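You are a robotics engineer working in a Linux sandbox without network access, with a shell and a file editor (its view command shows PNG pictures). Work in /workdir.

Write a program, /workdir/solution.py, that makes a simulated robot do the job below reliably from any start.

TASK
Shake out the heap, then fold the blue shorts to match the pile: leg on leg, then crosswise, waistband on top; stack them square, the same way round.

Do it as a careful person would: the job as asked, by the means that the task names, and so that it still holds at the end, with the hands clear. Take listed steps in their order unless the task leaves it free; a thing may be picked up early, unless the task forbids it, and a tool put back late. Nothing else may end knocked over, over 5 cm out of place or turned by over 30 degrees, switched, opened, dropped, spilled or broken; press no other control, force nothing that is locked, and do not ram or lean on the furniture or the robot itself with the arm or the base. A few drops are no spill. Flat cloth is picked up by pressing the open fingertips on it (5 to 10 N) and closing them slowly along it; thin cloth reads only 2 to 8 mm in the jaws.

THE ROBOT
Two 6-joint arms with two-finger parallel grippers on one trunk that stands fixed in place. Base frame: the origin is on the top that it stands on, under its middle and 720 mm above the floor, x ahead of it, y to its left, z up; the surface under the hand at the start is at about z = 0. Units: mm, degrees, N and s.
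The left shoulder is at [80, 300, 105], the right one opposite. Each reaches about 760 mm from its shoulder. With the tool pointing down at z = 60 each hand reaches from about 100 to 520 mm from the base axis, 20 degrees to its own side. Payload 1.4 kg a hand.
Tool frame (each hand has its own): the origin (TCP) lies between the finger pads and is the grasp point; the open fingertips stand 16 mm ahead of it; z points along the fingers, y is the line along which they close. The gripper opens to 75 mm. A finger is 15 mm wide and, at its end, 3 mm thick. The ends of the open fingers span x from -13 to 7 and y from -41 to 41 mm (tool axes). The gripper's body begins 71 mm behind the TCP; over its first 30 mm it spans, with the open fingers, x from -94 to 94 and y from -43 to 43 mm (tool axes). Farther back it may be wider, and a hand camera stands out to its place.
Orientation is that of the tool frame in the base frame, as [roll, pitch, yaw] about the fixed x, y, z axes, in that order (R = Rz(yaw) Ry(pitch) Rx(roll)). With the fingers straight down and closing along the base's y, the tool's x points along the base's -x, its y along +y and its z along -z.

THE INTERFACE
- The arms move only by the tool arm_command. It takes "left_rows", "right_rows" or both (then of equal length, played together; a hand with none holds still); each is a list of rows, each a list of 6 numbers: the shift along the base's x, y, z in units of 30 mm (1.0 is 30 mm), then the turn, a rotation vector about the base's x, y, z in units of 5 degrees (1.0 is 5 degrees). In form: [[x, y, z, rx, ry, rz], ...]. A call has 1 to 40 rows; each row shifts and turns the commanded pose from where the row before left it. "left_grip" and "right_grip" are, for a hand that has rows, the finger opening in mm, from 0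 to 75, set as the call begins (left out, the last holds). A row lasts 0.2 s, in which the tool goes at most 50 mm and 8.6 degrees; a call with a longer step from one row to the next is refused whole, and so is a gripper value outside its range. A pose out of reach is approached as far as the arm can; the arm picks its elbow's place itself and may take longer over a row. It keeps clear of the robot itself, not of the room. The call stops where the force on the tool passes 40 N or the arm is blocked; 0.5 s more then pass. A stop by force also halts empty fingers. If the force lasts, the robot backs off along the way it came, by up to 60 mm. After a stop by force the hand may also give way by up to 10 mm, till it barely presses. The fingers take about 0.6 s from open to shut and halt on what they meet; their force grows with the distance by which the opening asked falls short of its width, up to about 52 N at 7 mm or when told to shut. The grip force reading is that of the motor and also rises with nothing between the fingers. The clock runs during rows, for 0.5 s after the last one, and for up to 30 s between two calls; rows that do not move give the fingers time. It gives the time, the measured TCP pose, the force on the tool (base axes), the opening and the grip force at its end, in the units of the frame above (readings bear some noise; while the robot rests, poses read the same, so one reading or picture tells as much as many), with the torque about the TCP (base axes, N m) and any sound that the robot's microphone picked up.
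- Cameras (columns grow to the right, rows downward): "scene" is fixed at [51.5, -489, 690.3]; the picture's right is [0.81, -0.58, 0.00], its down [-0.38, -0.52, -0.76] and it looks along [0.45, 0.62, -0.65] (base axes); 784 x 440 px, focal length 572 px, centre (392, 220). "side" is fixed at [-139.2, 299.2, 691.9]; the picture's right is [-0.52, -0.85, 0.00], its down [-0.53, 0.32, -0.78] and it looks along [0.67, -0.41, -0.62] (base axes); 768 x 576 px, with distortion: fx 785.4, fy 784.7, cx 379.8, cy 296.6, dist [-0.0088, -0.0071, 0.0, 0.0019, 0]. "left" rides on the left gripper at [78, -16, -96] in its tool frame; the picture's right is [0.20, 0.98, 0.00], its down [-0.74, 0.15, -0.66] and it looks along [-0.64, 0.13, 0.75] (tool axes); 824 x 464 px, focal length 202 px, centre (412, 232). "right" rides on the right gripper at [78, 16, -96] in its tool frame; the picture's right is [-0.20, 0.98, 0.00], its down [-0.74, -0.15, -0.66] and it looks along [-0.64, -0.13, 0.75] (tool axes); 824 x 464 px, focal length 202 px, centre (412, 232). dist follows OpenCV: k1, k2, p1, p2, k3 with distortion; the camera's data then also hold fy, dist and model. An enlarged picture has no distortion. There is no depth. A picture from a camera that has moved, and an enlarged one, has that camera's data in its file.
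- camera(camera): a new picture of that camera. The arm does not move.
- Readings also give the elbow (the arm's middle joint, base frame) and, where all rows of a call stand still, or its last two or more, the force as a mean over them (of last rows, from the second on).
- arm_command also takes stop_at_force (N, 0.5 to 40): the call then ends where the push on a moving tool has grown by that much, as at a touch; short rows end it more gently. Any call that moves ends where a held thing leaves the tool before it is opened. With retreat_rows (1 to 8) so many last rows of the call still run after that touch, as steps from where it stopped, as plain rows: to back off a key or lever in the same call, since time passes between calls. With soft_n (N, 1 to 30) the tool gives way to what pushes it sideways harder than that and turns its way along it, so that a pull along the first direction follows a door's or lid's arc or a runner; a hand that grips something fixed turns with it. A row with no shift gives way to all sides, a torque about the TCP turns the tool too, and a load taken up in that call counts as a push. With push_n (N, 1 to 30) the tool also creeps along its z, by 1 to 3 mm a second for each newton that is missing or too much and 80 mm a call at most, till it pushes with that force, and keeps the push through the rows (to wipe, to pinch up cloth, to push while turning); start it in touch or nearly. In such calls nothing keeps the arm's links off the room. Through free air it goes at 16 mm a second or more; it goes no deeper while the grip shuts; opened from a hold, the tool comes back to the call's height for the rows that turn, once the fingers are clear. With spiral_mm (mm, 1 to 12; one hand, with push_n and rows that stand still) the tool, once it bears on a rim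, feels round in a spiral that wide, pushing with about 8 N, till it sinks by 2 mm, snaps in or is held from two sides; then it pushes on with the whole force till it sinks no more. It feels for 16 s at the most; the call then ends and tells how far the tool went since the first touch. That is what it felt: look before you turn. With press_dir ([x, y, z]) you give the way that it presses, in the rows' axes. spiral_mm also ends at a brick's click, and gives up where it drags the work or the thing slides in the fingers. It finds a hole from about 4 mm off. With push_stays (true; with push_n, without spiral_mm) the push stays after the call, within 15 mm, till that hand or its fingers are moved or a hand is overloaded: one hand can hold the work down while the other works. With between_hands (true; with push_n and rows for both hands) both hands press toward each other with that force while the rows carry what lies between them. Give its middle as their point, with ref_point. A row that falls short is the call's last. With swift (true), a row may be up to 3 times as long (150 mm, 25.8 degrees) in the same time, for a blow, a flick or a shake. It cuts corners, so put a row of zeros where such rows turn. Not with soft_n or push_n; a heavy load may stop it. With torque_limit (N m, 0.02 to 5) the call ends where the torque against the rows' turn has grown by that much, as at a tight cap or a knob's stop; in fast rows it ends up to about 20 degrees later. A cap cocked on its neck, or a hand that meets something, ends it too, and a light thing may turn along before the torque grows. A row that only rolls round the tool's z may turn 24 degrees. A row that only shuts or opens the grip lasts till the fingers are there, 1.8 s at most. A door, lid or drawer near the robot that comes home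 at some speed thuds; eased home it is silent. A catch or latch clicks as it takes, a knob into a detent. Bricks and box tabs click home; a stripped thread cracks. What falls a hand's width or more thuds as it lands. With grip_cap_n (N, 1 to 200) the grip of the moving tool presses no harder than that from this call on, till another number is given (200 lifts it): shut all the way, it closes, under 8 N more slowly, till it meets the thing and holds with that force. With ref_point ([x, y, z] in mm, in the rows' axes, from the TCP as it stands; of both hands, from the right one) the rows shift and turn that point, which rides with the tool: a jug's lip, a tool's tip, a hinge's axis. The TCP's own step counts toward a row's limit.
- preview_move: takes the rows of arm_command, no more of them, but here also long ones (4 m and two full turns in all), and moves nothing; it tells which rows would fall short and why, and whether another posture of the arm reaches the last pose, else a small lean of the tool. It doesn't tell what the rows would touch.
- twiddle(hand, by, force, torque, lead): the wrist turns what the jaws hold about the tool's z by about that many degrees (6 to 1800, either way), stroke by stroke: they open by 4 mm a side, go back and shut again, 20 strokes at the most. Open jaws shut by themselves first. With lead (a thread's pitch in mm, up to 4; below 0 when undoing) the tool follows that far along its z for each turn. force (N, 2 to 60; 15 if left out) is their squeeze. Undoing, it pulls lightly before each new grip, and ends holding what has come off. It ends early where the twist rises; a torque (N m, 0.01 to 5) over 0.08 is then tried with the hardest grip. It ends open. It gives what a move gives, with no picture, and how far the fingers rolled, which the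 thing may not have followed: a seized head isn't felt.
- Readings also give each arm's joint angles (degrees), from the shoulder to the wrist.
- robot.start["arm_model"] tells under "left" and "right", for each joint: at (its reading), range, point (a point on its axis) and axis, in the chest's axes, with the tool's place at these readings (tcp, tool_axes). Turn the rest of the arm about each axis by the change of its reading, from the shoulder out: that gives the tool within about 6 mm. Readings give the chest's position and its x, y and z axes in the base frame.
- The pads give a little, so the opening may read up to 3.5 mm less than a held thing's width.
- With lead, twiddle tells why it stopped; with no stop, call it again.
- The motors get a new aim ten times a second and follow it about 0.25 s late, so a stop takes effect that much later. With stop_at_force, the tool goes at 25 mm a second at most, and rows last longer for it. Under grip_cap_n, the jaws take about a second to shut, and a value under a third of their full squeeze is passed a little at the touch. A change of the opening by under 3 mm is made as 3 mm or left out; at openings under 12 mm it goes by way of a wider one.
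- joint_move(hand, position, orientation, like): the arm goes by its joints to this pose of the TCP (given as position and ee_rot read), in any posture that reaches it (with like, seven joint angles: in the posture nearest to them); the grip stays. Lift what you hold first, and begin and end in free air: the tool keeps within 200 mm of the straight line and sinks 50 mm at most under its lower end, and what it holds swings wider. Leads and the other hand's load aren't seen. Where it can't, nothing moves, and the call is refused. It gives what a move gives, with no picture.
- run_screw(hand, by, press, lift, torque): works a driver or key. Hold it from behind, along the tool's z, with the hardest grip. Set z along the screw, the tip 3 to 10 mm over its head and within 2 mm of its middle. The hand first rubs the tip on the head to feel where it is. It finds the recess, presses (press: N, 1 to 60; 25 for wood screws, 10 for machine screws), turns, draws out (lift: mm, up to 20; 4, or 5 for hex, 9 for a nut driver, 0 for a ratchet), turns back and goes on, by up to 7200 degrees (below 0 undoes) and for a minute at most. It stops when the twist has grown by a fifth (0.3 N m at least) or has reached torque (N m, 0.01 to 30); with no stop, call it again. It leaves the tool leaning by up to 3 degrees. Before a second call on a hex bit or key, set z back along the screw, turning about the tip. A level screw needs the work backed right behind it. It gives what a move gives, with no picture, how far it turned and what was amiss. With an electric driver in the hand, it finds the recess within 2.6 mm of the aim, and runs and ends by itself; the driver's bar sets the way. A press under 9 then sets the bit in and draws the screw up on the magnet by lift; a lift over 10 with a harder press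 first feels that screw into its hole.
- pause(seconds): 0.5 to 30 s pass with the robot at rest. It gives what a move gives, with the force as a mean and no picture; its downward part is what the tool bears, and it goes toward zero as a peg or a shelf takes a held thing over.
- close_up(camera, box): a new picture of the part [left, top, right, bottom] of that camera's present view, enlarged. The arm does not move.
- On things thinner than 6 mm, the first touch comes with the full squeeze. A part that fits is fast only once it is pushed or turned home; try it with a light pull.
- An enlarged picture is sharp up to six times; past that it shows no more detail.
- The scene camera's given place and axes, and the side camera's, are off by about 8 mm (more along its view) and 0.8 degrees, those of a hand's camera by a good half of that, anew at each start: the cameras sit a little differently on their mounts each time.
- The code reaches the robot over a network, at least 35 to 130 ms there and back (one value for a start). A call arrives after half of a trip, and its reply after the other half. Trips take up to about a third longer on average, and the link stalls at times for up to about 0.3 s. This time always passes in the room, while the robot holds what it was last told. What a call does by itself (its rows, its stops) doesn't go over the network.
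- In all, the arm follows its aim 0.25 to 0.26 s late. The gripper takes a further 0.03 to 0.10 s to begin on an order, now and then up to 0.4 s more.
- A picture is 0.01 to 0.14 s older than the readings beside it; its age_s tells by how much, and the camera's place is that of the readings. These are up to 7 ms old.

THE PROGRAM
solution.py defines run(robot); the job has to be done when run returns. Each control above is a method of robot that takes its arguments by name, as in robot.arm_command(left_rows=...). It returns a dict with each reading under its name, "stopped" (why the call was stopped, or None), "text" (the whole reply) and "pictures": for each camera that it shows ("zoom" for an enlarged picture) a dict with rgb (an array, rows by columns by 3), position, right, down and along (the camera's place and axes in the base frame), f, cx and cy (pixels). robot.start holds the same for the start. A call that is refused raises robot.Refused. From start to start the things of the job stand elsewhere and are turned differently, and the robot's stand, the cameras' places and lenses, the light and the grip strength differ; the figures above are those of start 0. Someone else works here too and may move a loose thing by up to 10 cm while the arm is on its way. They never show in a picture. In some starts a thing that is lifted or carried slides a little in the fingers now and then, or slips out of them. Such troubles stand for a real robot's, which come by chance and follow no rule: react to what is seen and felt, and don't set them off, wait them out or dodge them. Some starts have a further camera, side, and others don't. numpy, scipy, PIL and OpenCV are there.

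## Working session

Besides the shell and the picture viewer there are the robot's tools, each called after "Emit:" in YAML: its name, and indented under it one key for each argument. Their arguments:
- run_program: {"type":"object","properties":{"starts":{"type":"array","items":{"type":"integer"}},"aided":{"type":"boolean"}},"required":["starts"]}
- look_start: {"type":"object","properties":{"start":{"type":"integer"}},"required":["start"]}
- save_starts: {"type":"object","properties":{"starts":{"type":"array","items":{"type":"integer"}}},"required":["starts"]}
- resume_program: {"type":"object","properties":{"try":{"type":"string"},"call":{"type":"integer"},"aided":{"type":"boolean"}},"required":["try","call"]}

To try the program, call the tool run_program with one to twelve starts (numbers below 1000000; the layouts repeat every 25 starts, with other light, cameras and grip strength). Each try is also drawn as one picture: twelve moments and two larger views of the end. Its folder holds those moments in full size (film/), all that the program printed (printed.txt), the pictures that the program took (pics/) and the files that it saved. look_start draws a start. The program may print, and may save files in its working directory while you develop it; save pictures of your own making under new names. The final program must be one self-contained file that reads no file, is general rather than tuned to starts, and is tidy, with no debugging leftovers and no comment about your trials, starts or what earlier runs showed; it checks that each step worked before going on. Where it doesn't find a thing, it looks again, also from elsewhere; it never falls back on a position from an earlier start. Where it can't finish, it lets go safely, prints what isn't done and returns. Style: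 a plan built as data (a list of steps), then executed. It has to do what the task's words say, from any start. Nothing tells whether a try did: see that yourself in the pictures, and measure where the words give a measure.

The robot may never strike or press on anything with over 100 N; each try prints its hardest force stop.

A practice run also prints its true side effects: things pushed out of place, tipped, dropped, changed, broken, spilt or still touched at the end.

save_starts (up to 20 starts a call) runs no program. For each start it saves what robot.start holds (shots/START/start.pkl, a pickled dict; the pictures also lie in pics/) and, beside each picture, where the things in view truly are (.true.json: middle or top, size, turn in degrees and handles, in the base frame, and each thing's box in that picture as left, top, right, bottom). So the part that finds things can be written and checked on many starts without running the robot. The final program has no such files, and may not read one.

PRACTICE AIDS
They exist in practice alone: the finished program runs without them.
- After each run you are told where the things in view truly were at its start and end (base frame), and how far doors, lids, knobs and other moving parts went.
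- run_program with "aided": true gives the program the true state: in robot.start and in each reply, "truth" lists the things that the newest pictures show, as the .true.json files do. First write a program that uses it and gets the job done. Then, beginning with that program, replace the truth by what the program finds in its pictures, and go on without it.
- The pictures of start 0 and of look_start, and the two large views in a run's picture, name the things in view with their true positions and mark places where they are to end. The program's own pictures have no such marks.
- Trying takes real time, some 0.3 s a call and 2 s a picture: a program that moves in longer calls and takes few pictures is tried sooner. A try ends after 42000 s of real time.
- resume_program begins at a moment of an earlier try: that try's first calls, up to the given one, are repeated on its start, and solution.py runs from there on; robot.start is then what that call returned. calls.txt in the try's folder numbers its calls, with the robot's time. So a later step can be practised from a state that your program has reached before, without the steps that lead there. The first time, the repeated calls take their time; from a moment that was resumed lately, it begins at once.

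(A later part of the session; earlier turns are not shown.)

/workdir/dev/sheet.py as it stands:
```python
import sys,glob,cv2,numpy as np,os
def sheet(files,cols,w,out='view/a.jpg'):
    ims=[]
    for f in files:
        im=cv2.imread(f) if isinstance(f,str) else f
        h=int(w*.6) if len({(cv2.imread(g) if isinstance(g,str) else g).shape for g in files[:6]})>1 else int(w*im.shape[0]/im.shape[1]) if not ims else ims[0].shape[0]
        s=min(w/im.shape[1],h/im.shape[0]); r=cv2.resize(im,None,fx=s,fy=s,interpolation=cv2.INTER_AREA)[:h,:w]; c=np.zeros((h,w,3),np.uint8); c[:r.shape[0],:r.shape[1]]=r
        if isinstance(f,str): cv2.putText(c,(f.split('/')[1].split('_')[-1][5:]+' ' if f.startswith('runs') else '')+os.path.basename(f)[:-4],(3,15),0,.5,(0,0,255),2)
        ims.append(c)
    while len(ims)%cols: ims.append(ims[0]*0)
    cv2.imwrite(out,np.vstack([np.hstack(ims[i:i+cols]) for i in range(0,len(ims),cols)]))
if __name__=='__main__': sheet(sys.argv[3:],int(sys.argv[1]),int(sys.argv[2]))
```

```bash
cd /workdir && cat src/c_pics.py src/e_eyes.py src/f_shapes.py
```

```text
# ---------------------------------------------------------------------------- pictures

def blueness(rgb):
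    rgb = rgb.astype(np.float32) + 8
    return np.log(2 * rgb[..., 2] / (rgb[..., 0] + rgb[..., 1]))


def blurred(layer, cells):
    return cv2.GaussianBlur(layer.astype(np.float32), (0, 0), cells)


def disc(radius):
    size = 2 * int(round(radius)) + 1
    return cv2.getStructuringElement(cv2.MORPH_ELLIPSE, (size, size))


def grown(mask, radius):
    """A mask grown by so many cells, or shrunk if they are fewer than none."""
    change = cv2.dilate if radius > 0 else cv2.erode
    return change(mask.astype(np.uint8), disc(abs(radius))) > 0


class Grid:
    """Square cells on the table around a middle; rows run along the heading given."""

    def __init__(self, middle, half, cell, angle=0.0):
        self.middle, self.cell = np.asarray(middle, float)[:2], cell
        self.axes = np.array([along(angle), along(angle + 90)])
        self.half = (np.ones(2) * half / cell).astype(int)
        self.shape = tuple(2 * self.half + 1)
        self.points = self.place(np.stack(np.indices(self.shape), -1))

    def place(self, cells):
        return self.middle + (cells - self.half) * self.cell @ self.axes

    def cells(self, points):
        return (np.asarray(points)[..., :2] - self.middle) @ self.axes.T / self.cell + self.half

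    def raised(self, z):
        return np.dstack([self.points, np.zeros(self.shape) + z])

    def read(self, layer, points):
        cells = np.clip(np.rint(self.cells(points)).astype(int), 0, 2 * self.half)
        return layer[cells[..., 0], cells[..., 1]]

    def outline(self, mask):
        """Points 2 mm apart, anticlockwise round the largest patch."""
        found, _ = cv2.findContours(mask.astype(np.uint8), cv2.RETR_EXTERNAL, cv2.CHAIN_APPROX_NONE)
        line = self.place(max(found, key=cv2.contourArea)[:, 0, ::-1])
        line = (np.roll(line, 1, 0) + 2 * line + np.roll(line, -1, 0)) / 4
        way = np.r_[0, np.cumsum(norm(np.diff(line, axis=0)))]
        return np.stack([np.interp(np.arange(0, way[-1], 2), way, v) for v in line.T], 1)


class Picture:
    """A picture from a hand's camera, with that camera's place, axes (as columns) and lens."""

    def __init__(self, data, h, q, home):
        self.h, self.q, self.home = h, q, home
        self.rgb = np.ascontiguousarray(data["rgb"], np.uint8)
        self.place = np.array(data["position"], float)
        self.axes = np.array([data["right"], data["down"], data["along"]], float).T
        self.focus, self.centre = data["f"], np.array([data["cx"], data["cy"]], float)
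        blue, red = blueness(self.rgb[::4, ::4]).ravel(), self.rgb[::4, ::4, 0].ravel()
        warm = blue <= max(-0.12, blue.min())
        wood = warm & (red >= np.percentile(red[warm], 75))
        self.wood_blue, self.wood_red = np.median(blue[wood]), np.median(red[wood])
        tips, axes, balls = skeleton(q)
        self.mount = (self.place - tips[h]) @ axes[h], axes[h].T @ self.axes
        self.errors = np.zeros(12)
        self.clear = np.ones(self.rgb.shape[:2], np.uint8)  # 0 where an arm is in the way
        for ball in [*balls[h, :4], *balls[1 - h, :9]]:
            depth = (ball - self.place) @ self.axes[:, 2]
            if depth > 80:
                middle = tuple(int(v) for v in self.pixels(ball))
                cv2.circle(self.clear, middle, int(self.focus * 55 / depth), 0, -1)

    def camera(self, errors):
        """The camera's place and axes, given the errors of six joints, its seat and its turn."""
        tips, axes, _ = Body(self.home, errors[..., None, :6])(self.q)
        tip, tool = tips[..., self.h, :], axes[..., self.h, :, :]
        turn = Rotation.from_rotvec(errors[..., 9:], degrees=True).as_matrix()
        seat = (tool * (self.mount[0] + errors[..., None, 6:9])).sum(-1)
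        return tip + seat, tool @ turn @ self.mount[1]

    def corrected(self, errors):
        self.errors, (self.place, self.axes) = errors, self.camera(errors)
        return self

    def pixels(self, points):
        seen = (points - self.place) @ self.axes
        return self.centre + self.focus * seen[..., :2] / np.maximum(seen[..., 2:], 1e-2)

    def rays(self, pixels):
        """Directions in the camera's own axes."""
        flat = (pixels - self.centre) / self.focus
        return unit(np.concatenate([flat, np.ones_like(flat[..., :1])], -1))

    def sample(self, points):
        """The colours in which points appear, and which of them are in view."""
        uv = self.pixels(points).astype(np.float32)
        inside = cv2.remap(self.clear, uv, None, cv2.INTER_NEAREST) > 0
        return cv2.remap(self.rgb, uv, None, cv2.INTER_LINEAR, None, cv2.BORDER_REPLICATE), inside

    def sort(self, points):
        """1 where points appear on blue cloth, -1 where on wood, 0 where hidden or unseen."""
        rgb, inside = self.sample(points)
        rgb = cv2.GaussianBlur(rgb, (0, 0), 0.7)
        blue = blueness(rgb) - self.wood_blue
        cloth = grown(grown(blue > 0.43, -1), 2) & (blue > 0.3)
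        wood = grown((blue < 0.15) & (rgb[..., 0] > 0.42 * self.wood_red), 1) & ~cloth
        return (1.0 * cloth - wood).astype(np.float32) * inside

    def lines(self, points):
        """How much a raster of points, 1 mm apart, looks like thin dark lines on the cloth."""
        shade = blurred(np.log(self.sample(points)[0][..., 1:].sum(-1) + 10), 1)
        dark = cv2.morphologyEx(shade, cv2.MORPH_BLACKHAT, disc(4))
        return np.minimum(dark, 0.1) * grown(self.sort(points) > 0, -3)


class View:
    """Cloth at one height, as from above: it is where no picture shows wood."""

    def __init__(self, grid, pictures, z=3.0, barred=False):
        self.grid, self.pictures, self.z = grid, pictures, z
        votes = np.array([picture.sort(grid.raised(z)) for picture in pictures])
        self.sorts = np.where(votes.min(0) < 0, -1, votes.max(0)).astype(np.float32)
        blue = grown(grown((self.sorts > 0) & ~np.array(barred), -2), 2)
        count, labels, stats, _ = cv2.connectedComponentsWithStats(blue.astype(np.uint8))
        if count < 2 or stats[1:, 4].max() * grid.cell ** 2 < 8000:
            raise Trouble("no blue cloth is in view")
        self.cloth = grown(labels == 1 + stats[1:, 4].argmax(), 2) & (self.sorts > 0)
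        self.points = grid.points[self.cloth]
        self.area = len(self.points) * grid.cell ** 2
        self.outline = grid.outline(self.cloth)

    def corners(self):
        """Tip, outward direction and angle of each corner of the outline."""
        line = self.outline
        before, after = (unit(np.roll(line, k, 0) - line) for k in (11, -11))
        angles = (heading(before) - heading(after)) % 360
        sharpest = np.min([np.roll(angles, k) for k in range(-9, 10)], 0)
        free = self.grid.read(grown(self.sorts < 0, 5), line)
        return [(line[i], along(heading(after[i]) + angles[i] / 2 + 180), angles[i])
                for i in np.flatnonzero((angles <= sharpest) & (angles < 135) & free)]

    def lines(self, grid):
        return np.max([picture.lines(grid.raised(self.z)) for picture in self.pictures], 0)

    def creases(self, points):
        """How strongly the cloth's colour changes at these points, as at an edge or a fold."""
        low, high = points.reshape(-1, 2).min(0), points.reshape(-1, 2).max(0)
        fine = Grid((low + high) / 2, (high - low) / 2 + 10, 1.0)
        layers = []
        for picture in self.pictures:
            rgb, seen = picture.sample(fine.raised(self.z))
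            shade = blurred(np.log(rgb[..., 1:].sum(-1) + 10), 1)
            change = cv2.morphologyEx(shade, cv2.MORPH_GRADIENT, disc(2))
            layers.append(change * grown(seen, -4))
        return fine.read(np.max(layers, 0), points)


# ---------------------------------------------------------------------------- looking

# Postures from which the hands' cameras look down on the table; the first sees its middle best.
LOOKS = np.array([[[-24, -21, 53, 83, -4, -87], [-26, 5, 61, 82, -54, 93]],
                  [[26, 5, 61, 82, 54, -93], [24, -21, 53, 83, 4, 87]],
                  [[66, -17, 90, 83, 36, -108], [-70, -10, 80, 83, -36, 105]]], float)


class Eyes:
    """Takes pictures, and brings them all into one frame."""

    def __init__(self, robot, arms):
        self.robot, self.arms, self.marks, self.errors = robot, arms, [], np.zeros((2, 12))

    def take(self, h):
        data = self.robot.camera(camera=HANDS[h])["pictures"][HANDS[h]]
        picture = Picture(data, h, self.arms.measured(), self.arms.body.home)
        return picture.corrected(self.errors[h].copy())

    def enlarged(self, picture, points):
        """A sharper picture of these points, from a camera that has not moved since."""
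        uv, size = picture.pixels(points), np.array(picture.rgb.shape[1::-1])
        low = np.clip(uv.min(0) - 15, 0, size - 60)
        high = np.clip(uv.max(0) + 15, low + 60, size)
        data = self.robot.close_up(camera=HANDS[picture.h], box=[int(v) for v in (*low, *high)])
        large = Picture(data["pictures"]["zoom"], picture.h, picture.q, picture.home)
        large.place, large.axes, large.wood_blue = picture.place, picture.axes, picture.wood_blue
        return large

    def pose(self, looks, hands):
        goal = self.arms.q.copy()
        goal[list(hands)] = looks[list(hands)]
        self.arms.travel(goal, dict.fromkeys(hands, 75))
        self.arms.wait()
        return [self.take(h) for h in hands]

    def survey(self):
        pictures = [picture for looks in LOOKS[::-1] for picture in self.pose(looks, (0, 1))]
        self.errors[:, 6:9] = [mount_error(pictures[h::2]) for h in (0, 1)]
        self.marks = [Landmarks(p.corrected(self.errors[p.h].copy())) for p in pictures]
        self.errors += true_up(self.marks, lasting=LASTING)
        self.arms.planner.body = Body(self.arms.body.home, self.errors[:, :6])
        return pictures

    def look(self, looks, hands=(0, 1)):
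        pictures = self.pose(looks, hands)
        true_up([Landmarks(picture) for picture in pictures], self.marks)
        return pictures


def bared(picture, view, point):
    """The area around a point where a view had cloth and a newer picture shows wood."""
    grid = view.grid
    inside = grown(view.cloth, -7) & (norm(grid.points - point) < 180)
    cv2.fillPoly(picture.clear, [GRIPPER_OUTLINE], 0)
    return (picture.sort(grid.raised(view.z))[inside] < 0).sum() * grid.cell ** 2


# ---------------------------------------------------------------------------- the shorts' shapes

WAIST = 370.0  # the width of the flat waistband
# Outlines from the middle of the waistband: along the centre fold, then to the left of it.
HALVED = np.array([[0, 0], [290, 0], [470, 40], [470, 285], [275, 268], [45, 192], [0, 190]])
FOLDED = np.array([[0, 0], [268, 0], [268, 266], [70, 286], [70, 205], [45, 192], [0, 190]])
MIDDLE = np.array([136, 145])  # of the folded shorts


@dataclass
class Frame:
    origin: np.ndarray
    angle: float

    def place(self, local):
        return self.origin + np.asarray(local) @ along(self.angle + np.array([0, 90]))

    def local(self, points):
        return (points[..., :2] - self.origin) @ along(self.angle + np.array([0, 90])).T


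def filled(grid, polygon):
    cells = np.rint(grid.cells(polygon)[:, ::-1] * 16).astype(np.int32)
    return cv2.fillPoly(np.zeros(grid.shape, np.uint8), [cells], 1, shift=4) > 0


def fit(view, shape, angles=range(0, 360, 30)):
    """The frame that lays a shape on the cloth of a view, and the share that they overlap."""
    moments = cv2.moments(np.float32(shape))
    middle = np.array([moments["m10"], moments["m01"]]) / moments["m00"]
    sides = np.roll(shape, -1, 0) - shape
    normals, fits = along(heading(sides) - 90), []
    for angle in angles:
        frame = Frame(view.points.mean(0) - Frame(0, angle).place(middle), angle)
        for scale in (60, 40, 30, 20, 15, 10, 7, 5, 5, 5):
            line = frame.local(view.outline[::3])
            t = np.clip(((line[:, None] - shape) * sides).sum(-1) / norm(sides) ** 2, 0, 1)
            gaps = norm(line[:, None] - shape - t[..., None] * sides)
            normal, weight = normals[gaps.argmin(1)], 1 / (1 + (gaps.min(1) / scale) ** 2)
            off = ((line - shape[gaps.argmin(1)]) * normal).sum(1)
            slope = np.c_[normal, line[:, 0] * normal[:, 1] - line[:, 1] * normal[:, 0]]
            step = np.linalg.lstsq(slope * weight[:, None], off * weight, rcond=None)[0]
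            frame = Frame(frame.place(step[:2]), wrap(frame.angle + np.degrees(step[2])))
        mask = filled(view.grid, frame.place(shape))
        fits.append((frame, (mask & view.cloth).sum() / (mask | view.cloth).sum()))
    return max(fits, key=lambda pair: pair[1])


def depths(line):
    """How far inside its hull each point of an outline lies."""
    hull = cv2.convexHull(np.float32(line))
    return np.array([cv2.pointPolygonTest(hull, tuple(p), True) for p in line])


def heap_holds(view):
    """The corner that juts farthest out of a heap, and the tip of the next pleat on its left.

    Each is given as a point of the outline and the direction out of the heap there.
    """
    depth, found = depths(view.outline), []
    for tip, outward, _ in view.corners():
        order = (norm(view.outline - tip).argmin() - np.arange(len(depth))) % len(depth)
        notches = depth[order] - depth[order[0]]
        pleat = view.outline[np.roll(order, -notches[:35].argmax())]
        bulge = pleat[:50] @ along(heading(pleat[50] - pleat[0]) + 90)
        edge = pleat[:50][bulge > bulge.max() - 2].mean(0), along(heading(pleat[47] - pleat[34]) + 90)
        found.append((min(notches[:35].max(), notches[-35:].max()), (tip, outward), edge))
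    if not found:
        raise Trouble("the heap shows no corner")
    return max(found, key=lambda holds: holds[0])[1:]


def waistband(view):
    """For each point of the outline, how clearly the waistband's two seams run along inside it."""
    line = view.outline
    tangents = heading(np.roll(line, -8, 0) - np.roll(line, 8, 0))[::3, None] + [-12, -6, 0, 6, 12]
    depth, aside = np.mgrid[2:62, -16:17:2][..., None]
    patches = (line[::3, None, None, None] + depth * along(tangents + 90)[:, :, None, None]
               + aside * along(tangents)[:, :, None, None])
    points = np.insert(patches, 2, 10, axis=-1).reshape(len(tangents), -1, 3)
    clearness = 0
    for picture in view.pictures:
        rgb, seen = picture.sample(points)
        shade = np.log(rgb[..., 1:].sum(-1) + 10).reshape(patches.shape[:-1]).mean(-1)
        blue = (seen * (blueness(rgb) - picture.wood_blue) > 0.3).reshape(patches.shape[:-1]).all(-1)
        outer, inner = shade[..., :-6], shade[..., 6:]
        seam = np.minimum(outer, inner) - shade[..., 3:-3] - 0.3 * abs(outer - inner)
        faint = np.max([(seam * blue[..., :-6])[..., k:k - 22] for k in range(8)], 0)
        clearness = np.maximum(clearness, np.minimum(seam[..., 22:], 2 * faint).max((1, 2)))
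    smooth = np.median([np.roll(clearness, k) for k in range(-2, 3)], 0)
    return np.repeat(smooth, 3)[:len(line)]


def waistband_ends(view, near):
    """Both ends of the waistband as far as it shows, best near a point; and the way it runs there.

    Seen from outside the cloth, the first is its left end, and it runs to the right.
    """
    line = view.outline
    found = np.flatnonzero(waistband(view) > 0.025)
    if len(found) < 15:
        raise Trouble("the waistband does not show")
    gaps = np.diff(found, append=found[0] + len(line))
    found = np.unwrap(np.roll(found, -1 - gaps.argmax()), period=len(line)).astype(int)
    found = found[0] + (found - found[0]) % len(line)
    pieces = np.split(found, 1 + np.flatnonzero(np.diff(found) > 7))
    found = np.concatenate([p for p in pieces if 4 * len(p) > max(map(len, pieces))])
    stretches = np.split(found, 1 + np.flatnonzero(np.diff(found) > 30))
    best = max(stretches, key=lambda s: 4 * len(s) - norm(line[s % len(line)] - near).min())
    ends = []
    for last, way in ((best[0], -1), (best[-1], 1)):
        beyond = line[(last + way * np.arange(-20, 22)) % len(line)]
        outward = heading(beyond[18] - beyond[0])
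        tip = beyond[15:][(beyond[15:] @ along(outward - 50 * way)).argmax()]
        ends.append((tip, outward + 90 * (1 - way)))
    return ends


def waist_corners(view, frame):
    """The left and the right end of the waistband, in a frame along the legs."""
    line = frame.local(view.outline)
    line = line[line[:, 0] < line[:, 0].min() + 75]
    return frame.place(line[(line @ [[-1, -1], [1.35, -0.9]]).argmax(0)])


def waist_middle(view, left, right):
    """The middle of the waistband's edge.

    As far as an end of the waistband may be tucked in, the centre seam tells where its middle is.
    """
    waist = Frame((left + right) / 2, heading(left - right) - 90)
    line = waist.local(view.outline)
    line = line[line[:, 0] < 70]
    sides = np.arange(-70, 71)
    edge = np.c_[line[abs(line[:, 1:] - sides).argmin(0), 0], sides]
    grid = Grid(waist.place([90, 0]), 100, 1.0, waist.angle)
    ways = np.arange(8, 80, 2)[:, None, None] * along(np.arange(-12, 13)) + [42, 0]
    seams = grid.read(view.lines(grid), waist.place(edge[:, None, None] + ways))
    clearness = np.percentile(seams, 30, axis=1).max(1)
    best = (np.sqrt(clearness) / (1 + (sides / 50) ** 2)).argmax()
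    tucked = max(0, int(WAIST - norm(left - right)) // 2)
    return waist.place(edge[np.clip(best, 70 - tucked, 70 + tucked)])


def inner_hem_corners(view, frame, join):
    """The left and the right leg's corner at the gap between them, in a frame along the legs.

    Where no gap shows, both are the end of the clearest crease near the side that join gives.
    """
    line = frame.local(view.outline)
    hems = (line[:, 0] > 280) & (abs(line[:, 1]) < 80)
    if not hems.any():
        raise Trouble("the legs do not lie out")
    gap = np.roll(line, -(depths(line) * hems).argmax(), 0)
    left, right = gap[:120], gap[-120:]
    left, right = left[(left @ [1, -0.8]).argmax()], right[(right @ [1, 0.8]).argmax()]
    if min(left[0], right[0]) > gap[0, 0] + 60:
        return left, right
    ends = line[hems]
    ways = np.arange(10, 80, 2)[:, None, None] * along(np.arange(156, 205, 2))
    seams = view.creases(frame.place(ends[:, None, None] + ways))
    clearness = np.percentile(seams, 35, axis=1).max(1) / (1 + ((ends[:, 1] - join) / 40) ** 2)
    return (ends[clearness.argmax()],) * 2
```

```bash
cd /workdir && cat src/d_cal.py; cat solution.py; ls dev; cat dev/mk.sh dev/sum.sh dev/lg.sh dev/ed.py dev/vs.py
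```

```text
# ---------------------------------------------------------------------------- truing the cameras

GRIPPER_OUTLINE = np.array([[345, 180], [480, 180], [625, 300], [560, 464], [265, 464], [200, 300]])
# The likely errors of a hand's camera: those that last, and those of a single picture.
LASTING = np.array([0.5, 0.25, 0.25, 2.1, 1.4, 2.7, 1.2, 1.2, 1.5, 0.3, 0.3, 0.3])
PASSING = np.array([0.19, 0.2, 0.05, 0.05, 0.38, 0.2, 1.0, 1.0, 1.0, 0.08, 0.08, 0.08])


class Landmarks:
    """Features of a picture: as marks on the table top, and as directions into the room."""

    TABLE = Grid((250, -150), (550, 750), 2.0).raised(0)
    AROUND, ABOVE = np.meshgrid(np.arange(-180, 180, 0.25), np.radians(np.arange(-55, 35, 0.25)))
    ROOM = 1e6 * np.dstack([along(AROUND), np.tan(ABOVE)])

    def __init__(self, picture):
        self.picture = picture
        self.grey = cv2.GaussianBlur(np.log(picture.rgb @ np.float32([0.5, 0.3, 0.2]) + 20),
                                     (0, 0), 0.7)
        self.free = cv2.fillPoly(np.full(self.grey.shape, 255, np.uint8), [GRIPPER_OUTLINE], 0)
        self.kinds = [self.find(self.TABLE), self.find(self.ROOM)]

    def find(self, points):
        uv = self.picture.pixels(points).astype(np.float32)
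        free = cv2.erode(cv2.remap(self.free, uv, None, cv2.INTER_NEAREST), np.ones((15, 15)))
        x, y, width, height = cv2.boundingRect(free)
        if min(width, height) < 30:
            return None
        uv, free = uv[y:y + height, x:x + width], free[y:y + height, x:x + width]
        flat = cv2.remap(self.grey, uv, None, cv2.INTER_LINEAR, None, cv2.BORDER_REPLICATE)
        flat -= cv2.GaussianBlur(flat, (0, 0), 12)
        flat /= np.sqrt(cv2.GaussianBlur(flat * flat, (0, 0), 12)) + 0.02
        flat = np.clip(128 + 60 * flat, 0, 255).astype(np.uint8)
        sift = cv2.SIFT_create(1200, contrastThreshold=0.02, edgeThreshold=12)
        keys = list({key.pt: key for key in sift.detect(flat, free)}.values())
        if len(keys) < 10:
            return None
        for key in keys:
            key.angle = 0
        keys, looks = sift.compute(flat, keys)
        spots = np.float32([key.pt for key in keys])
        rays = self.picture.rays(cv2.remap(uv, spots[None], None, cv2.INTER_LINEAR)[0])
        return spots + np.float32([x, y]), unit(np.sqrt(looks)).astype(np.float32), rays

    def shared(self, other, kind):
        """Pairs of rays, one of each camera, that go to the same feature."""
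        a, b = self.kinds[kind], other.kinds[kind]
        if a is None or b is None:
            return np.zeros((0, 2, 3))
        unlike = 2 - 2 * a[1] @ b[1].T
        unlike[cdist(a[0], b[0]) > (75, 100)[kind]] = 0.9
        match, (best, second) = unlike.argmin(1), np.partition(unlike, 1, axis=1)[:, :2].T
        good = (unlike.argmin(0)[match] == np.arange(len(match))) & (best < 0.6 * second)
        good = np.flatnonzero(good & (best < 0.2))
        good = good[np.argsort(best[good])[:80]]
        return np.stack([a[2][good], b[2][match[good]]], 1)


def true_up(loose, fixed=(), lasting=0.0):
    """Moves the loose pictures' cameras till all agree; gives each hand's lasting errors."""
    marks, pictures = [*loose, *fixed], [mark.picture for mark in loose]
    pairs = [(i, j) for i in range(len(loose)) for j in range(i + 1, len(marks))]
    ties = []
    for kind in (0, 1):
        rays = [marks[i].shared(marks[j], kind) for i, j in pairs]
        ties.append((np.repeat(pairs, [len(r) for r in rays], axis=0), np.concatenate(rays)))

    def gaps(moved=0, *camera):
        places = np.array([mark.picture.place for mark in marks])
        axes = np.array([mark.picture.axes for mark in marks])
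        if camera:
            places[moved], axes[moved] = camera
        (eye, ray), (far_eye, far_ray) = [
            (places[who], np.einsum("nkij,nkj->nki", axes[who], rays)) for who, rays in ties]
        depth = -eye[..., 2] / np.minimum(ray[..., 2], -0.05)
        hits = (eye + ray * depth[..., None])[..., :2]
        planes = np.cross(far_eye[:, :1] - far_eye[:, 1:], far_ray)
        skew = (planes[:, 0] * far_ray[:, 1]).sum(1) / (norm(planes).mean(1) + 10)
        return np.vstack([(hits[:, 0] - hits[:, 1]) / (0.005 * norm(depth))[:, None],
                          np.outer(skew / 0.003, [1, 0])])

    owners = np.eye(2)[:, [picture.h for picture in pictures]]
    effect = np.vstack([np.kron(owners, lasting * np.eye(12)),
                        np.kron(np.eye(len(loose)), np.diag(PASSING))])
    x = np.zeros(len(effect))
    for scale in (25, 20, 14, 10, 7, 5, 3, 2, 2, 1.4, 1, 1):
        gap = gaps()
        weight = 1 / (1 + (gap ** 2).sum(1, keepdims=True) / scale ** 2)
        slope = effect @ [((gaps(i, *camera) - gap) * weight).ravel() / 1e-3
                          for i, picture in enumerate(pictures)
                          for camera in zip(*picture.camera(picture.errors + 1e-3 * np.eye(12)))]
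        step = -np.linalg.solve(slope @ slope.T + np.eye(len(x)), slope @ (gap * weight).ravel() + x)
        x += step
        for picture, change in zip(pictures, (step @ effect).reshape(-1, 12)):
            picture.corrected(picture.errors + change)
    return lasting * x[:24].reshape(2, 12)


# The ends of the left hand's open fingers in its pictures, as pixels from their tips.
FINGER_ENDS = np.array([[[-1, 0], [1, 0], [2, 8], [-1, 26], [-22, 26]],
                        [[-1, 0], [1, 0], [18, 26], [-8, 26], [-6, 10]]])


def mount_error(pictures):
    """How far a hand's camera sits from its given place (tool axes), judged by the fingertips."""
    last, h = pictures[-1], pictures[-1].h
    light = np.log(np.max([picture.rgb.max(-1) for picture in pictures], 0) + np.float32(40))
    tips, axes, _ = skeleton(last.q)
    ends = tips[h] + np.array([[5, -39.4, 0], [5, 39.4, 0]]) @ axes[h].T
    across, gaps = [], []
    for end, shape in zip(ends, FINGER_ENDS[::-1] * [-1, 1] if h else FINGER_ENDS):
        wedge = cv2.fillPoly(np.ones((36, 49), np.float32), [np.int32(shape + [24, 9])], 0)
        u, v = np.rint(last.pixels(end)).astype(int)
        likeness = cv2.matchTemplate(light[v - 34:v + 52, u - 49:u + 50], wedge,
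                                     cv2.TM_CCOEFF_NORMED, mask=np.float32(grown(wedge == 0, 4)))
        _, best, _, spot = cv2.minMaxLoc(np.nan_to_num(likeness, posinf=0))
        ray = last.axes @ last.rays(np.add(spot, (u - 25, v - 25)))
        across.append((np.eye(3) - np.outer(ray, ray)) * (best > 0.6))
        gaps.append(across[-1] @ (end - last.place))
    return np.linalg.solve(sum(across) + 0.05 * np.eye(3), sum(gaps)) @ axes[h]


import sys; sys.path.insert(0,'/workdir/dev')
from exp import *
STARTS=[201,205,208,209,212,215,217,219,221,224,227,241]
def run(robot):
    k=STARTS.index(start_no()); j=Exp(robot)
    j.V=dict(first=[-5,20][k%2]); log('VARIANT',j.V)
    carry_out(j,PLAN,(Trouble,robot.Refused))
    if 'placed' in open('log.txt').read(): j.end()
__pycache__
ba.py
ba2.py
cal1.py
cal2.py
core.py
data.py
ed.py
exp.py
hem.py
hov.py
joff.py
kin.py
last.py
lg.sh
looksearch.py
m.py
m2.py
mi.py
mk.sh
mock.py
mock2.py
pv.py
res.sh
rig.py
sag.py
sheet.py
smoke.py
spy.py
sum.sh
survey.py
survey2.py
t.py
tops.py
vis.py
vs.py
wb.py
we.py
for s in "$@"; do python3 dev/mock2.py $s; echo == $s; grep -v "camera\|shift\|pressed\|shut" /tmp/mock/log.txt | awk '/TROUBLE/{print;next} /^pinch/{if($2>6)print;next} {for(i=1;i<=NF;i++) if($i=="fault" && ($(i+1)>100 || $(i+3)>28)) print}' | sed 's/F\[0 0 0\]//g' | cut -c1-240; done
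for d in runs/$1_*; do printf "${d##*start} "; sed 's/array//g; s/  */ /g; s/\.0\b//g; s/, /,/g; s/\[ /[/g' $d/log.txt | grep -E "^($2)" | cut -c1-200 | sed "s/'//g" | tr '\n' '|'; echo; done
# lg.sh RUN START FROM TO : compact log
grep -v "camera\|close_up" runs/$1_start$2/log.txt | awk -v a=$3 -v b=$4 '/^#/{n=substr($1,2)+0} n>=a&&n<=b' | sed 's/real=[0-9]* cpu=[0-9.]*//; s/array//g; s/\.0\b//g; s/\. / /g; s/\.\]/]/g; s/  */ /g; s/, /,/g; s/hand out of reach,approached as far as the arm can: row [0-9]* //g; s/.swift.: True,\?//; s/\[ /[/g' | cut -c1-${5:-190}
def sub(f,a,b):
    s=open(f).read(); assert s.count(a)==1,(f,a,s.count(a)); open(f,'w').write(s.replace(a,b))
def between(f,a,b,new):
    s=open(f).read(); i=s.index(a); j=s.index(b,i) if b else len(s); open(f,'w').write(s[:i]+new+s[j:])
# vs.py RUN cols width name[,name] [starts...] : sheet of the program's drawn views
import sys,glob,os; sys.path.insert(0,'/workdir/dev')
from sheet import *
run,cols,w,names=sys.argv[1:5]; ds=[f'runs/{run}_start{s}' for s in sys.argv[5:]] or sorted(glob.glob(f'runs/{run}_*'),key=lambda d:int(d.split('start')[1].split('_')[0]))
if os.path.exists('view/a.jpg'): os.remove('view/a.jpg')
sheet([cv2.resize(cv2.imread(f),(361,341)) if int(w)<=361 else cv2.imread(f) for d in ds for f in sorted(glob.glob(d+'/v*.jpg')) if any(n in f.split('/')[-1] for n in names.split(','))],int(cols),int(w))
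```

```bash
cd /workdir && cat dev/exp.py dev/spy.py; cat dev/core.py; cat dev/mock2.py | head -80
```

```text
from core import *
from spy import *
def show(g,rgb): return np.ascontiguousarray(rgb[::-1,::-1,::-1])
def px(g,p): return (2*g.half-g.cells(p))[...,::-1].round().astype(np.int32)
class Exp(Job):
    def __init__(s,robot): s.r=Spy(robot); s.k=0; super().__init__(s.r)
    def draw(s,name,pts=(),polys=(),v=None):
        v=v or s.view; g=v.grid; A=[p.sample(g.raised(v.z)) for p in v.pictures]; w=np.array([ok*(1+(p.sort(g.raised(v.z))!=0))/(300+norm(g.points-p.place[:2])) for p,(c,ok) in zip(v.pictures,A)])
        im=show(g,np.choose(w.argmax(0)[...,None],[c for c,ok in A])*(w.max(0)>0)[...,None])
        for P in polys: cv2.polylines(im,[px(g,np.array(P))],True,(0,255,255),1)
        for p in pts: cv2.circle(im,tuple(int(c) for c in px(g,p)),2,(0,0,255),-1)
        if 'blue shorts' in s.r.truth:
            for i,p in enumerate(s.oc()): cv2.putText(im,'0123n'[i],tuple(int(c) for c in px(g,p)+[-3,4]),0,.35,(255,255,255),1)
        cv2.putText(im,f'{start_no()} {name} #{s.r.n}',(3,16),0,.55,(0,255,255),2); cv2.imwrite(f'v{s.k:02d}_{name}.jpg',im); s.k+=1
        pickle.dump((s.r.n,g.middle,g.half*g.cell,v.z,[(p.place,p.axes) for p in v.pictures]),open(f'v{s.k-1:02d}_{name}.pkl','wb'))
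    def peek(s): s.r.camera(camera='scene')
    def oc(s): t=s.r.truth['blue shorts']; return np.array(t['own_corners']+[t['neck']])
    def end(s):
        pics=s.eyes.look(LOOKS[2]); g=Grid(s.pile.place([136,145]),(204,216),1.2,s.pile.angle); v=View(g,[s.eyes.enlarged(pics[1],g.raised(50)[::20,::20].reshape(-1,3))],60); t=s.r.truth['folded shorts']; s.draw('end',[],[Frame(np.array(t['centre'][:2]),t['yaw']).place(np.array([[1,1],[1,-1],[-1,-1],[-1,1]])*t['size'][:2]/2)],v); log('end',np.c_[s.pile.local(s.oc()),s.oc()[:,2]].round().astype(int).tolist(),'quad',s.pile.local(np.array(s.r.truth['blue shorts']['corners'])).round().astype(int).tolist(),s.r.truth['blue shorts']['top_z']); return v
    def resume(s,run,start):
        from data import Run
        R=Run(run,start); R.survey(); e=s.eyes; e.errors=R.errors(); e.marks=R.marks; s.arms.planner.body=Body(R.q(0),e.errors[:,:6]); s.arms.q=LOOKS[0].copy(); s.arms.sent=LOOKS[0].copy()
        e.survey=lambda:[m.picture for m in R.marks]; see=s.see; s.see=lambda p:0; s.survey(); s.see=see
        P=[e.take(h) for h in(0,1)]; true_up([Landmarks(p) for p in P],e.marks); s.see(P)
import time,pickle,os,numpy as np,builtins
np.set_printoptions(suppress=True,precision=1,linewidth=200)
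def log(*a):
    with open('log.txt','a') as f: builtins.print(*a,file=f)
def start_no():
    try: return int(os.getcwd().split('start')[-1].split('_')[0])
    except ValueError: return int(os.environ.get('START',0))
class Spy:
    """logs every call; keeps the newest truth"""
    def __init__(s,robot):
        s.r=robot; s.start=robot.start; s.Refused=robot.Refused; s.n=0; s.t0=time.time(); s.truth={}; s.keep(robot.start); s.c0=time.process_time(); s.rec=open('calls.pkl','wb'); s.dump('start',{},robot.start)
    def dump(s,name,kw,r): pickle.dump((s.n,name,kw,{k:v for k,v in r.items() if k!='pictures'}),s.rec); s.rec.flush()
    def keep(s,r):
        for t in r.get('truth') or []:
            if not(t['name']=='folded shorts' and t['centre'][2]<25): s.truth[t['name']]=t
    def __getattr__(s,name):
        def call(**kw):
            cpu=time.process_time()-s.c0
            r=getattr(s.r,name)(**kw); s.n+=1; s.keep(r); s.dump(name,kw,r)
            head=f"#{s.n} t={r.get('time_s')} real={time.time()-s.t0:.0f} cpu={cpu:.2f}"
            if name in('camera','close_up'):
                log(head,name,*kw.values(),*[(np.array(t['own_corners']+[t['neck']]).astype(int).tolist(),t['lies_open'],t['top_z']) for t in r.get('truth') or [] if t['name']=='blue shorts' and 'neck' in t])
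            else:
                extra=[l for l in r['text'].split('\n') if l and not l.startswith(('time_s','left_','right_','chest','left joints','right joints'))]
                log(head,len(kw.get('left_rows',[])),{k:v for k,v in kw.items() if 'rows' not in k} or '',*[f"{h[0].upper()}{np.array(r[h+'_position']).round()} F{np.array(r[h+'_wrist_force']).round()} w{r[h+'_grip_width']}/{r[h+'_gripper_force']:.0f}" for h in('left','right')],'n%s'%np.int32(s.truth.get('blue shorts',{}).get('neck',[])),'STOP '+str(r['stopped']) if r['stopped'] else '',*extra)
            s.c0=time.process_time()
            return r
        return call
import glob as _g
from spy import log
for _f in sorted(_g.glob('/workdir/src/*.py')): exec(compile(open(_f).read(),_f,'exec'))
# kinematic dry run with drawn cloth
import sys,os; sys.path.insert(0,'/workdir/dev'); sys.path.insert(0,'/workdir')
from mock import *; import exp,core; from core import *; from data import saved
os.environ['START']=sys.argv[1]; os.makedirs('/tmp/mock',exist_ok=True); os.chdir('/tmp/mock'); open('log.txt','w')
m=Mock(int(sys.argv[1])%25)
class Fake:
    def __init__(s,P): s.P=np.array(P,float); s.place=np.zeros(3); s.axes=np.eye(3)
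    def sort(s,pts): return 2*filled(s.g,s.P).astype(np.float32)-1
    def lines(s,pts): return np.zeros(pts.shape[:2])+.1
def fake(e,P): f=Fake(P); f.g=e.grid; return View(e.grid,[f])
def survey(s):
    t=s.r.truth['folded shorts']; s.pile=Frame(Frame(np.array(t['centre'][:2]),t['yaw']-90).place([-136,-145]),t['yaw']-90); c=s.pile.place([136,145])
    s.arms.planner.bumps[2:]=[(c,180,45)]; s.desk=Frame(np.array([0,c[1]+410]),0); s.grid=Grid(s.desk.place([400,0]),(340,360),2.); s.arms.travel(LOOKS[0])
    v=saved('012',25,'heap')[0]; F=lambda oc:Frame(np.array(oc[3][:2]),heading(np.subtract(oc[2],oc[3])))
    s.view=fake(s,F(s.oc()).place(F(v.R.truth(v.n)['own_corners']).local(v.outline)))
def look(s):
    z1=s.arms.tips()[1,2]; t=s.arms.tips()[:,:2]; s.arms.travel(LOOKS[0],{0:75,1:75}); f=Frame(t.mean(0),heading(t[0]-t[1])-90); T=s.r.truth['blue shorts']
    pair=s.arms.q is not None and z1>200
    if pair: f=s.f
    s.f=f; G=6 if pair else 22
    if abs(f.angle)<5:
        T['own_corners']=[list(p)+[0] for p in f.place([[300,-250],[300,250],[0,180],[0,-180]])]; T['neck']=list(f.origin)+[0]; L=300
        s.view=fake(s,f.place([[-10,-175],[L,-250],[L,-G],[L-100,0],[L,G],[L,250],[-10,175]]))
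    else: s.view=fake(s,Frame(t[0]+[20,25],-80).place(HALVED))
exp.Exp.survey=survey; exp.Exp.look=look; exp.Exp.draw=lambda *a:0; core.bared=lambda *a:0; [setattr(t,'action',a) for t,a in((PLAN[0],survey),(PLAN[-1],lambda j:j.arms.travel(LOOKS[1])))]; exp.waistband_ends=lambda v,n:[(p,-90) for p in waist_corners(v,Frame(np.zeros(2),0))]; exp.Exp.end=lambda s:s.view
def resume(s,run,start):
    survey(s); s.view=saved(run,start,os.environ.get('VIEW','half'))[0]; s.grid=s.view.grid
exp.Exp.resume=resume
_span=Hands.span; Hands.span=lambda s:min(_span(s),365)
import solution; solution.run(m)
```

```bash
cd /workdir && sh dev/sum.sh 027 "span|hems|overlap|grips|placed|edges|end|TROUBLE"; python3 dev/vs.py 027 4 400 end
```

```text
201 span 290 178|span 252 228|TROUBLE spread the shorts by their waistband the hands held only a part of the waistband|span 370 339|span 370 338|hems [524.8 197.5] [523.5 155.7]|hems [514.7 175.2] [524.9 153.9]|span 380|overlap 0.9287429143047683|grips [[251,239],[237,48]] 187 190|placed 50 [[243,235],[230,51]] [65. 66.]|edges [-0. 1.] [274. 283.] [2. 8. 4. -2.]|end [[91,247,44],[121,211,43],[9,200,65],[36,201,46],[5,31,49]] quad [[270,260],[80,273],[11,24],[266,13]] 89|
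205 span 290 249|span 379 339|span 379 338|hems [482. 143.1] [482. 143.1]|span 372|overlap 0.9189773256200545|grips [[249,245],[238,47]] 194 199|placed 20 [[242,239],[235,51]] [68. 67.]|edges [-8. -15.] [272. 287.] [-4. -5. 1. 1.]|end [[44,268,49],[90,261,44],[6,141,78],[29,162,46],[12,3,48]] quad [[260,268],[44,268],[13,-4],[269,13]] 86|
208 span 290 247|span 392 347|span 392 354|hems [484.6 76.8] [487.7 18.8]|hems [482.8 32.3] [482.8 32.3]|span 361|overlap 0.9245567079290733|grips [[258,237],[242,40]] 193 199|placed -5 [[244,230],[240,47]] [74. 60.]|edges [-12. -9.] [284. 283.] [-4. -1. 13. -9.]|end [[81,211,43],[111,190,44],[20,167,82],[38,195,62],[8,20,49]] quad [[273,259],[59,224],[8,20],[256,11]] 91|
209 span 290 249|span 345 325|span 345 324|hems [509.5 136.6] [502. 76.2]|hems [491.9 99.8] [491.9 99.8]|span 359|overlap 0.9279567332222184|grips [[256,230],[234,49]] 177 183|placed 20 [[245,225],[231,52]] [65. 68.]|edges [4. -19.] [278. 271.] [4. -18. 9. -12.]|end [[59,254,65],[123,239,44],[17,155,76],[16,154,52],[31,-5,54]] quad [[271,266],[59,254],[34,-15],[262,16]] 95|
212 span 290 259|span 401 360|span 401 361|hems [483.2 90.6] [469.5 70.9]|TROUBLE fold leg on leg a hand did not get to the cloth|TROUBLE fold leg on leg a hand did not get to the cloth|span 411 363|span 411 361|hems [460.6 115.8] [471.2 83.3]|hems [481.7 101.3] [470.3 83.2]|TROUBLE fold leg on leg a hand did not get to the cloth|
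215 span 290 242|span 394 355|span 394 356|hems [499.6 99.8] [497.4 77.8]|span 363|overlap 0.9209458790936974|grips [[258,237],[241,44]] 189 193|placed 20 [[249,232],[238,48]] [74. 67.]|edges [2. -11.] [282. 281.] [4. -7. 14. -3.]|end [[87,224,46],[123,207,44],[6,175,73],[15,183,64],[20,11,63]] quad [[269,263],[67,256],[11,7],[267,15]] 89|
217 span 290 249|span 373 343|span 373 348|hems [470.4 219.2] [455.6 186.1]|hems [461.8 215.6] [456.2 186.7]|TROUBLE fold leg on leg the jaws did not catch all of the cloth|TROUBLE fold leg on leg the jaws did not catch all of the cloth|span 375 343|span 375 343|hems [452.9 231.4] [443.7 179.9]|hems [444.2 202.5] [443.8 180.8]|span 358|overlap 0.9243737145554469|grips [[241,240],[236,49]] 186 190|placed 5 [[237,235],[232,52]] [62. 66.]|edges [-8. -11.] [274. 269.] [-7. -9. 4. -15.]|end [[35,240,54],[106,221,43],[-3,145,65],[-4,172,39],[4,-4,48]] quad [[251,263],[38,243],[2,-9],[270,14]] 84|
219 span 290 238|TROUBLE spread the shorts by their waistband the arms were stopped (stopped in row 4 (left hand): the held thing left the tool; the commanded pose is now the measured one)|span 200 151|TROUBLE spread the shorts by their waistband the hands held only a part of the waistband|span 397 366|span 397 371|hems [383. 78.4] [383. 78.4]|span 303|overlap 0.6785934418145957|TROUBLE fold leg on leg the legs do not lie on each other|TROUBLE spread the shorts by their waistband the cloth is out of reach|TROUBLE spread the shorts by their waistband the cloth is out of reach|
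221 span 290 255|span 393 356|span 393 359|hems [502.8 149.3] [503.4 116.8]|TROUBLE fold leg on leg the jaws did not catch all of the cloth|span 288|overlap 0.9020133305847592|grips [[255,230],[238,42]] 184 184|placed 70 [[248,226],[234,45]] [68. 66.]|edges [-6. -7.] [274. 281.] [-3. 5. 4. -3.]|end [[102,218,47],[107,261,44],[22,193,68],[55,204,51],[11,31,47]] quad [[271,266],[99,276],[16,23],[260,15]] 94|
224 span 290 244|span 400 349|span 400 355|hems [458.1 156.9] [455.7 140.4]|span 372|overlap 0.9134455774247096|grips [[257,243],[239,42]] 197 201|placed 20 [[248,239],[237,47]] [69. 67.]|edges [-10. -7.] [282. 285.] [-3. -2. 12. -3.]|end [[79,279,44],[143,225,43],[5,176,76],[21,194,55],[1,18,46]] quad [[81,293],[-4,15],[254,4],[277,262]] 89|
227 span 290 259|span 387 359|span 387 361|hems [495.5 152.5] [489.9 130.5]|span 369|overlap 0.9227385669196159|grips [[257,241],[233,46]] 191 195|placed 10 [[248,235],[232,52]] [67. 66.]|edges [-8. -13.] [282. 289.] [-6. -8. 14. 3.]|end [[74,279,44],[137,256,43],[-3,169,64],[27,152,46],[7,3,53]] quad [[77,293],[8,-2],[248,8],[283,266]] 84|
241 span 290 250|span 367 340|span 367 343|hems [483. 198.9] [476.3 176. ]|span 360|overlap 0.9125714094811747|grips [[251,246],[237,47]] 195 200|placed 20 [[245,241],[232,50]] [71. 67.]|edges [-10. 3.] [278. 297.] [-9. 4. 8. 14.]|end [[74,297,42],[120,280,44],[3,183,73],[31,178,52],[-11,42,46]] quad [[275,269],[72,300],[-11,34],[247,8]] 88|
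```

View /workdir/view/a.jpg

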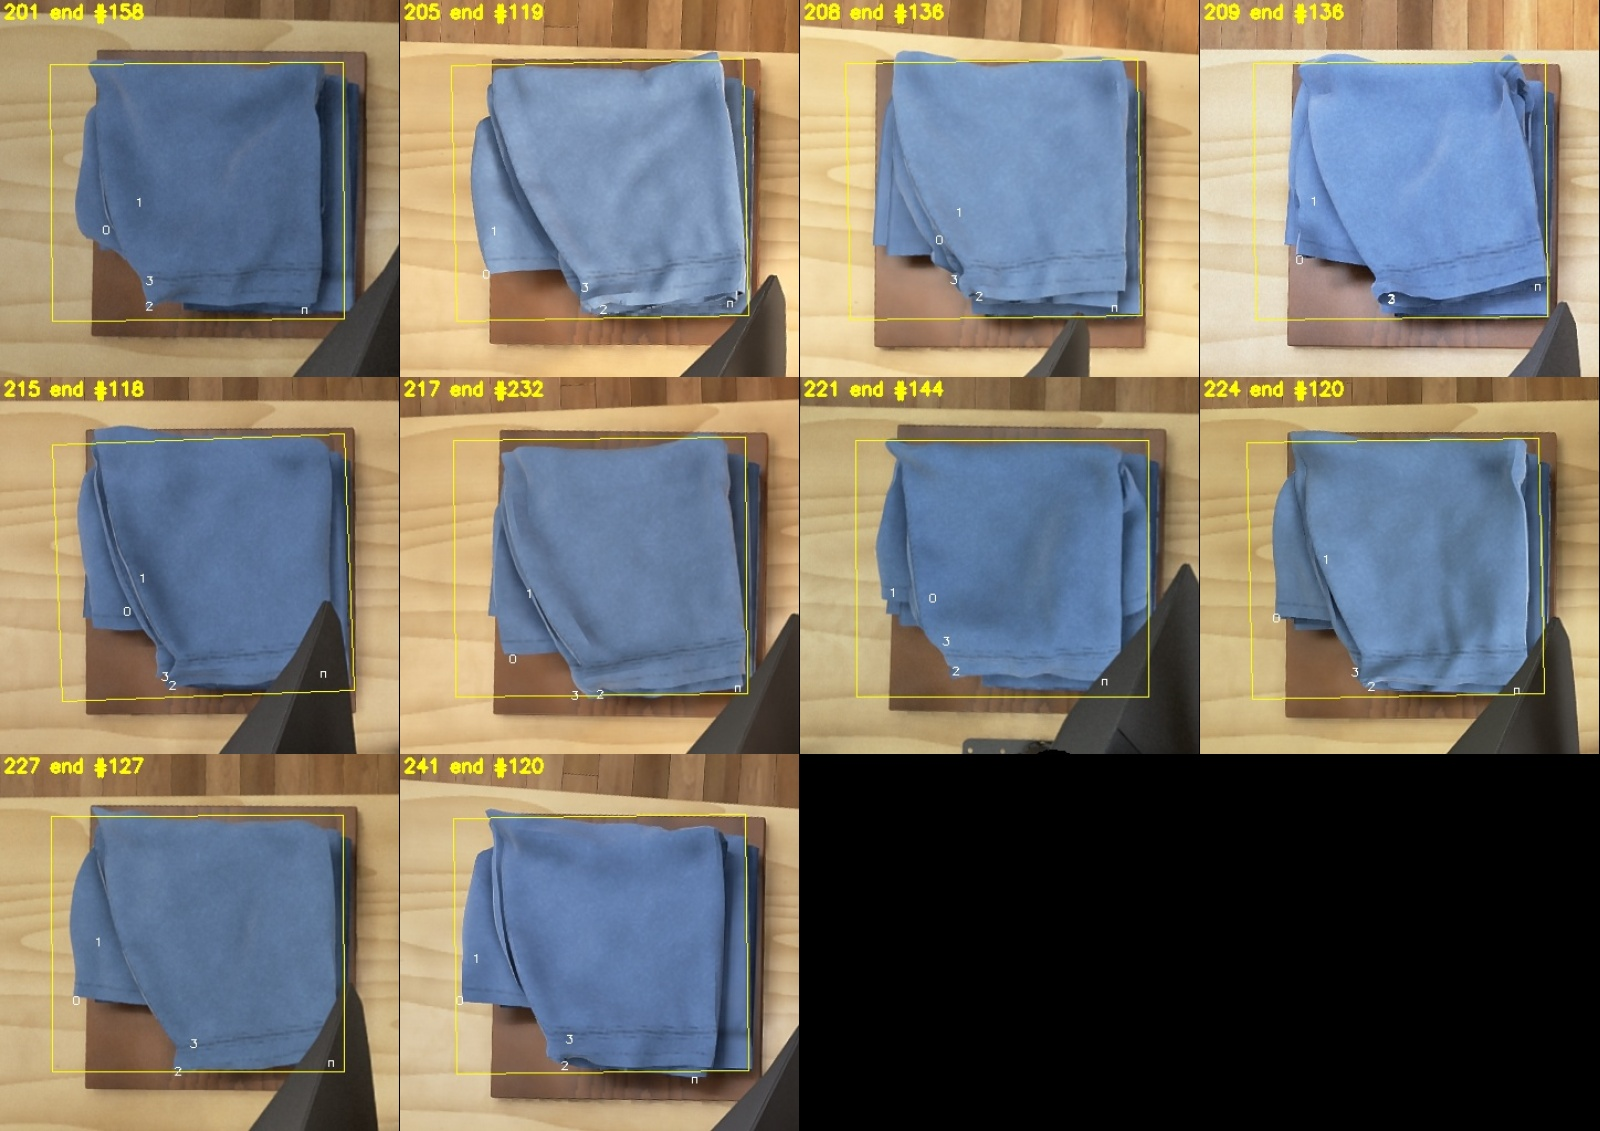

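```bash
cd /workdir && grep -n "TROUBLE" runs/027_start212/log.txt | head -3; grep -B8 -m1 "TROUBLE" runs/027_start212/log.txt | cut -c1-260 | sed 's/  */ /g'; echo; grep -B9 -m1 "TROUBLE" runs/027_start219/log.txt | cut -c1-230| sed 's/  */ /g'
```

```text
88:TROUBLE fold leg on leg a hand did not get to the cloth
102:TROUBLE fold leg on leg a hand did not get to the cloth
167:TROUBLE fold leg on leg a hand did not get to the cloth
hems [483.2 90.6] [469.5 70.9]
pinch 4.1 [[-70.0, -7.0, 141.0, 24.0, -35.0, -58.0], [51.0, 57.0, 45.0, 69.0, 2.0, -115.0]] {0: (array([226., 72., 0.]), 0, -7), 1: (array([452., 81., 0.]), 170, 169)}
#69 t=125.5 real=1938 cpu=0.88 22 {'swift': True, 'left_grip': 60.0, 'right_grip': 75.0} L[211. 66. 76.] F[ 1. -0. 2.] w59.7/0 R[436. 95. 94.] F[0. 0. 1.] w74.8/0 n[176 85 2] 
#70 t=None real=1939 cpu=0.00 camera left ([[501, -159, 1], [522, 200, 19], [163, 255, 4], [172, -98, 4], [176, 85, 2]], 0.57, 70.0)
#71 t=None real=1940 cpu=0.02 camera right ([[501, -159, 1], [522, 200, 19], [163, 255, 4], [172, -98, 4], [176, 85, 2]], 0.57, 70.0)
#72 t=127.2 real=1951 cpu=0.07 4 L[214. 66. 49.] F[-1. 0. 0.] w59.7/0 R[470. 130. 78.] F[-3. -4. 0.] w74.8/0 n[176 85 2] 
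#73 t=128.2 real=1971 cpu=0.00 2 L[213. 66. 41.] F[ 0. -0. 1.] w59.7/0 R[454. 109. 39.] F[1. 1. 0.] w74.8/0 n[176 85 2] 
#74 t=129.1 real=1987 cpu=0.00 1 L[213. 66. 40.] F[-0. -0. 1.] w59.7/0 R[456. 110. 44.] F[-2. -1. -1.] w74.8/0 n[176 85 2] 
TROUBLE fold leg on leg a hand did not get to the cloth

#49 t=72.8 real=984 cpu=0.00 1 L[240. 167. 39.] F[1. 1. 1.] w40.2/0 R[ 210. -141. 39.] F[-0. -1. 1.] w40.2/0 n[202 21 2] 
#50 t=74.6 real=1017 cpu=0.05 5 L[234. 171. 17.] F[-1. -0. 11.] w39.8/0 R[ 208. -143. 18.] F[-1. 0. 14.] w39.8/0 n[202 21 2] 
#51 t=80.2 real=1164 cpu=0.00 1 {'grip_cap_n': 70, 'left_grip': 0, 'right_grip': 0} L[237. 170. 17.] F[ 0. -0. 13.] w4.7/11 R[ 216. -140. 17.] F[ 0. 2. 14.] w3.5/50 n[199 21 2] 
#52 t=80.9 real=1187 cpu=0.00 1 {'grip_cap_n': 200} L[237. 170. 17.] F[ 1. 0. 13.] w4.7/11 R[ 216. -140. 17.] F[-1. 0. 13.] w3.5/51 n[199 21 2] 
TRY 7 {0: (1.5, 40, 4.7, array([-2.2, 1.9, -0.1])), 1: (1.5, 40, 3.5, array([8.6, 3. , 2.6]))}
#53 t=82.2 real=1219 cpu=0.04 3 L[238. 171. 52.] F[ 1. 0. -1.] w4.3/8 R[ 217. -137. 48.] F[ 0. 0. -1.] w3.1/50 n[198 21 2] 
#54 t=86.0 real=1296 cpu=0.30 14 {'swift': True} L[395. 235. 527.] F[-0. -1. -4.] w3.5/5 R[ 396. -110. 525.] F[ 0. 2. -0.] w3.1/51 n[370 47 520] 
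#55 t=87.5 real=1323 cpu=0.04 4 L[403. 246. 532.] F[ 0. -5. 1.] w3.5/6 R[ 401. -111. 528.] F[0. 5. 1.] w3.1/50 n[388 50 532] 
#56 t=89.2 real=1355 cpu=0.03 12 {'swift': True} L[393. 268. 532.] F[-0. -0. -0.] w0.0/38 R[ 398. -142. 523.] F[-0. 0. -2.] w3.1/50 n[ 337 -113 385] STOP stopped in row 4 (left hand): the held thing left the tool; the commanded
TROUBLE spread the shorts by their waistband the arms were stopped (stopped in row 4 (left hand): the held thing left the tool; the commanded pose is now the measured one)
```

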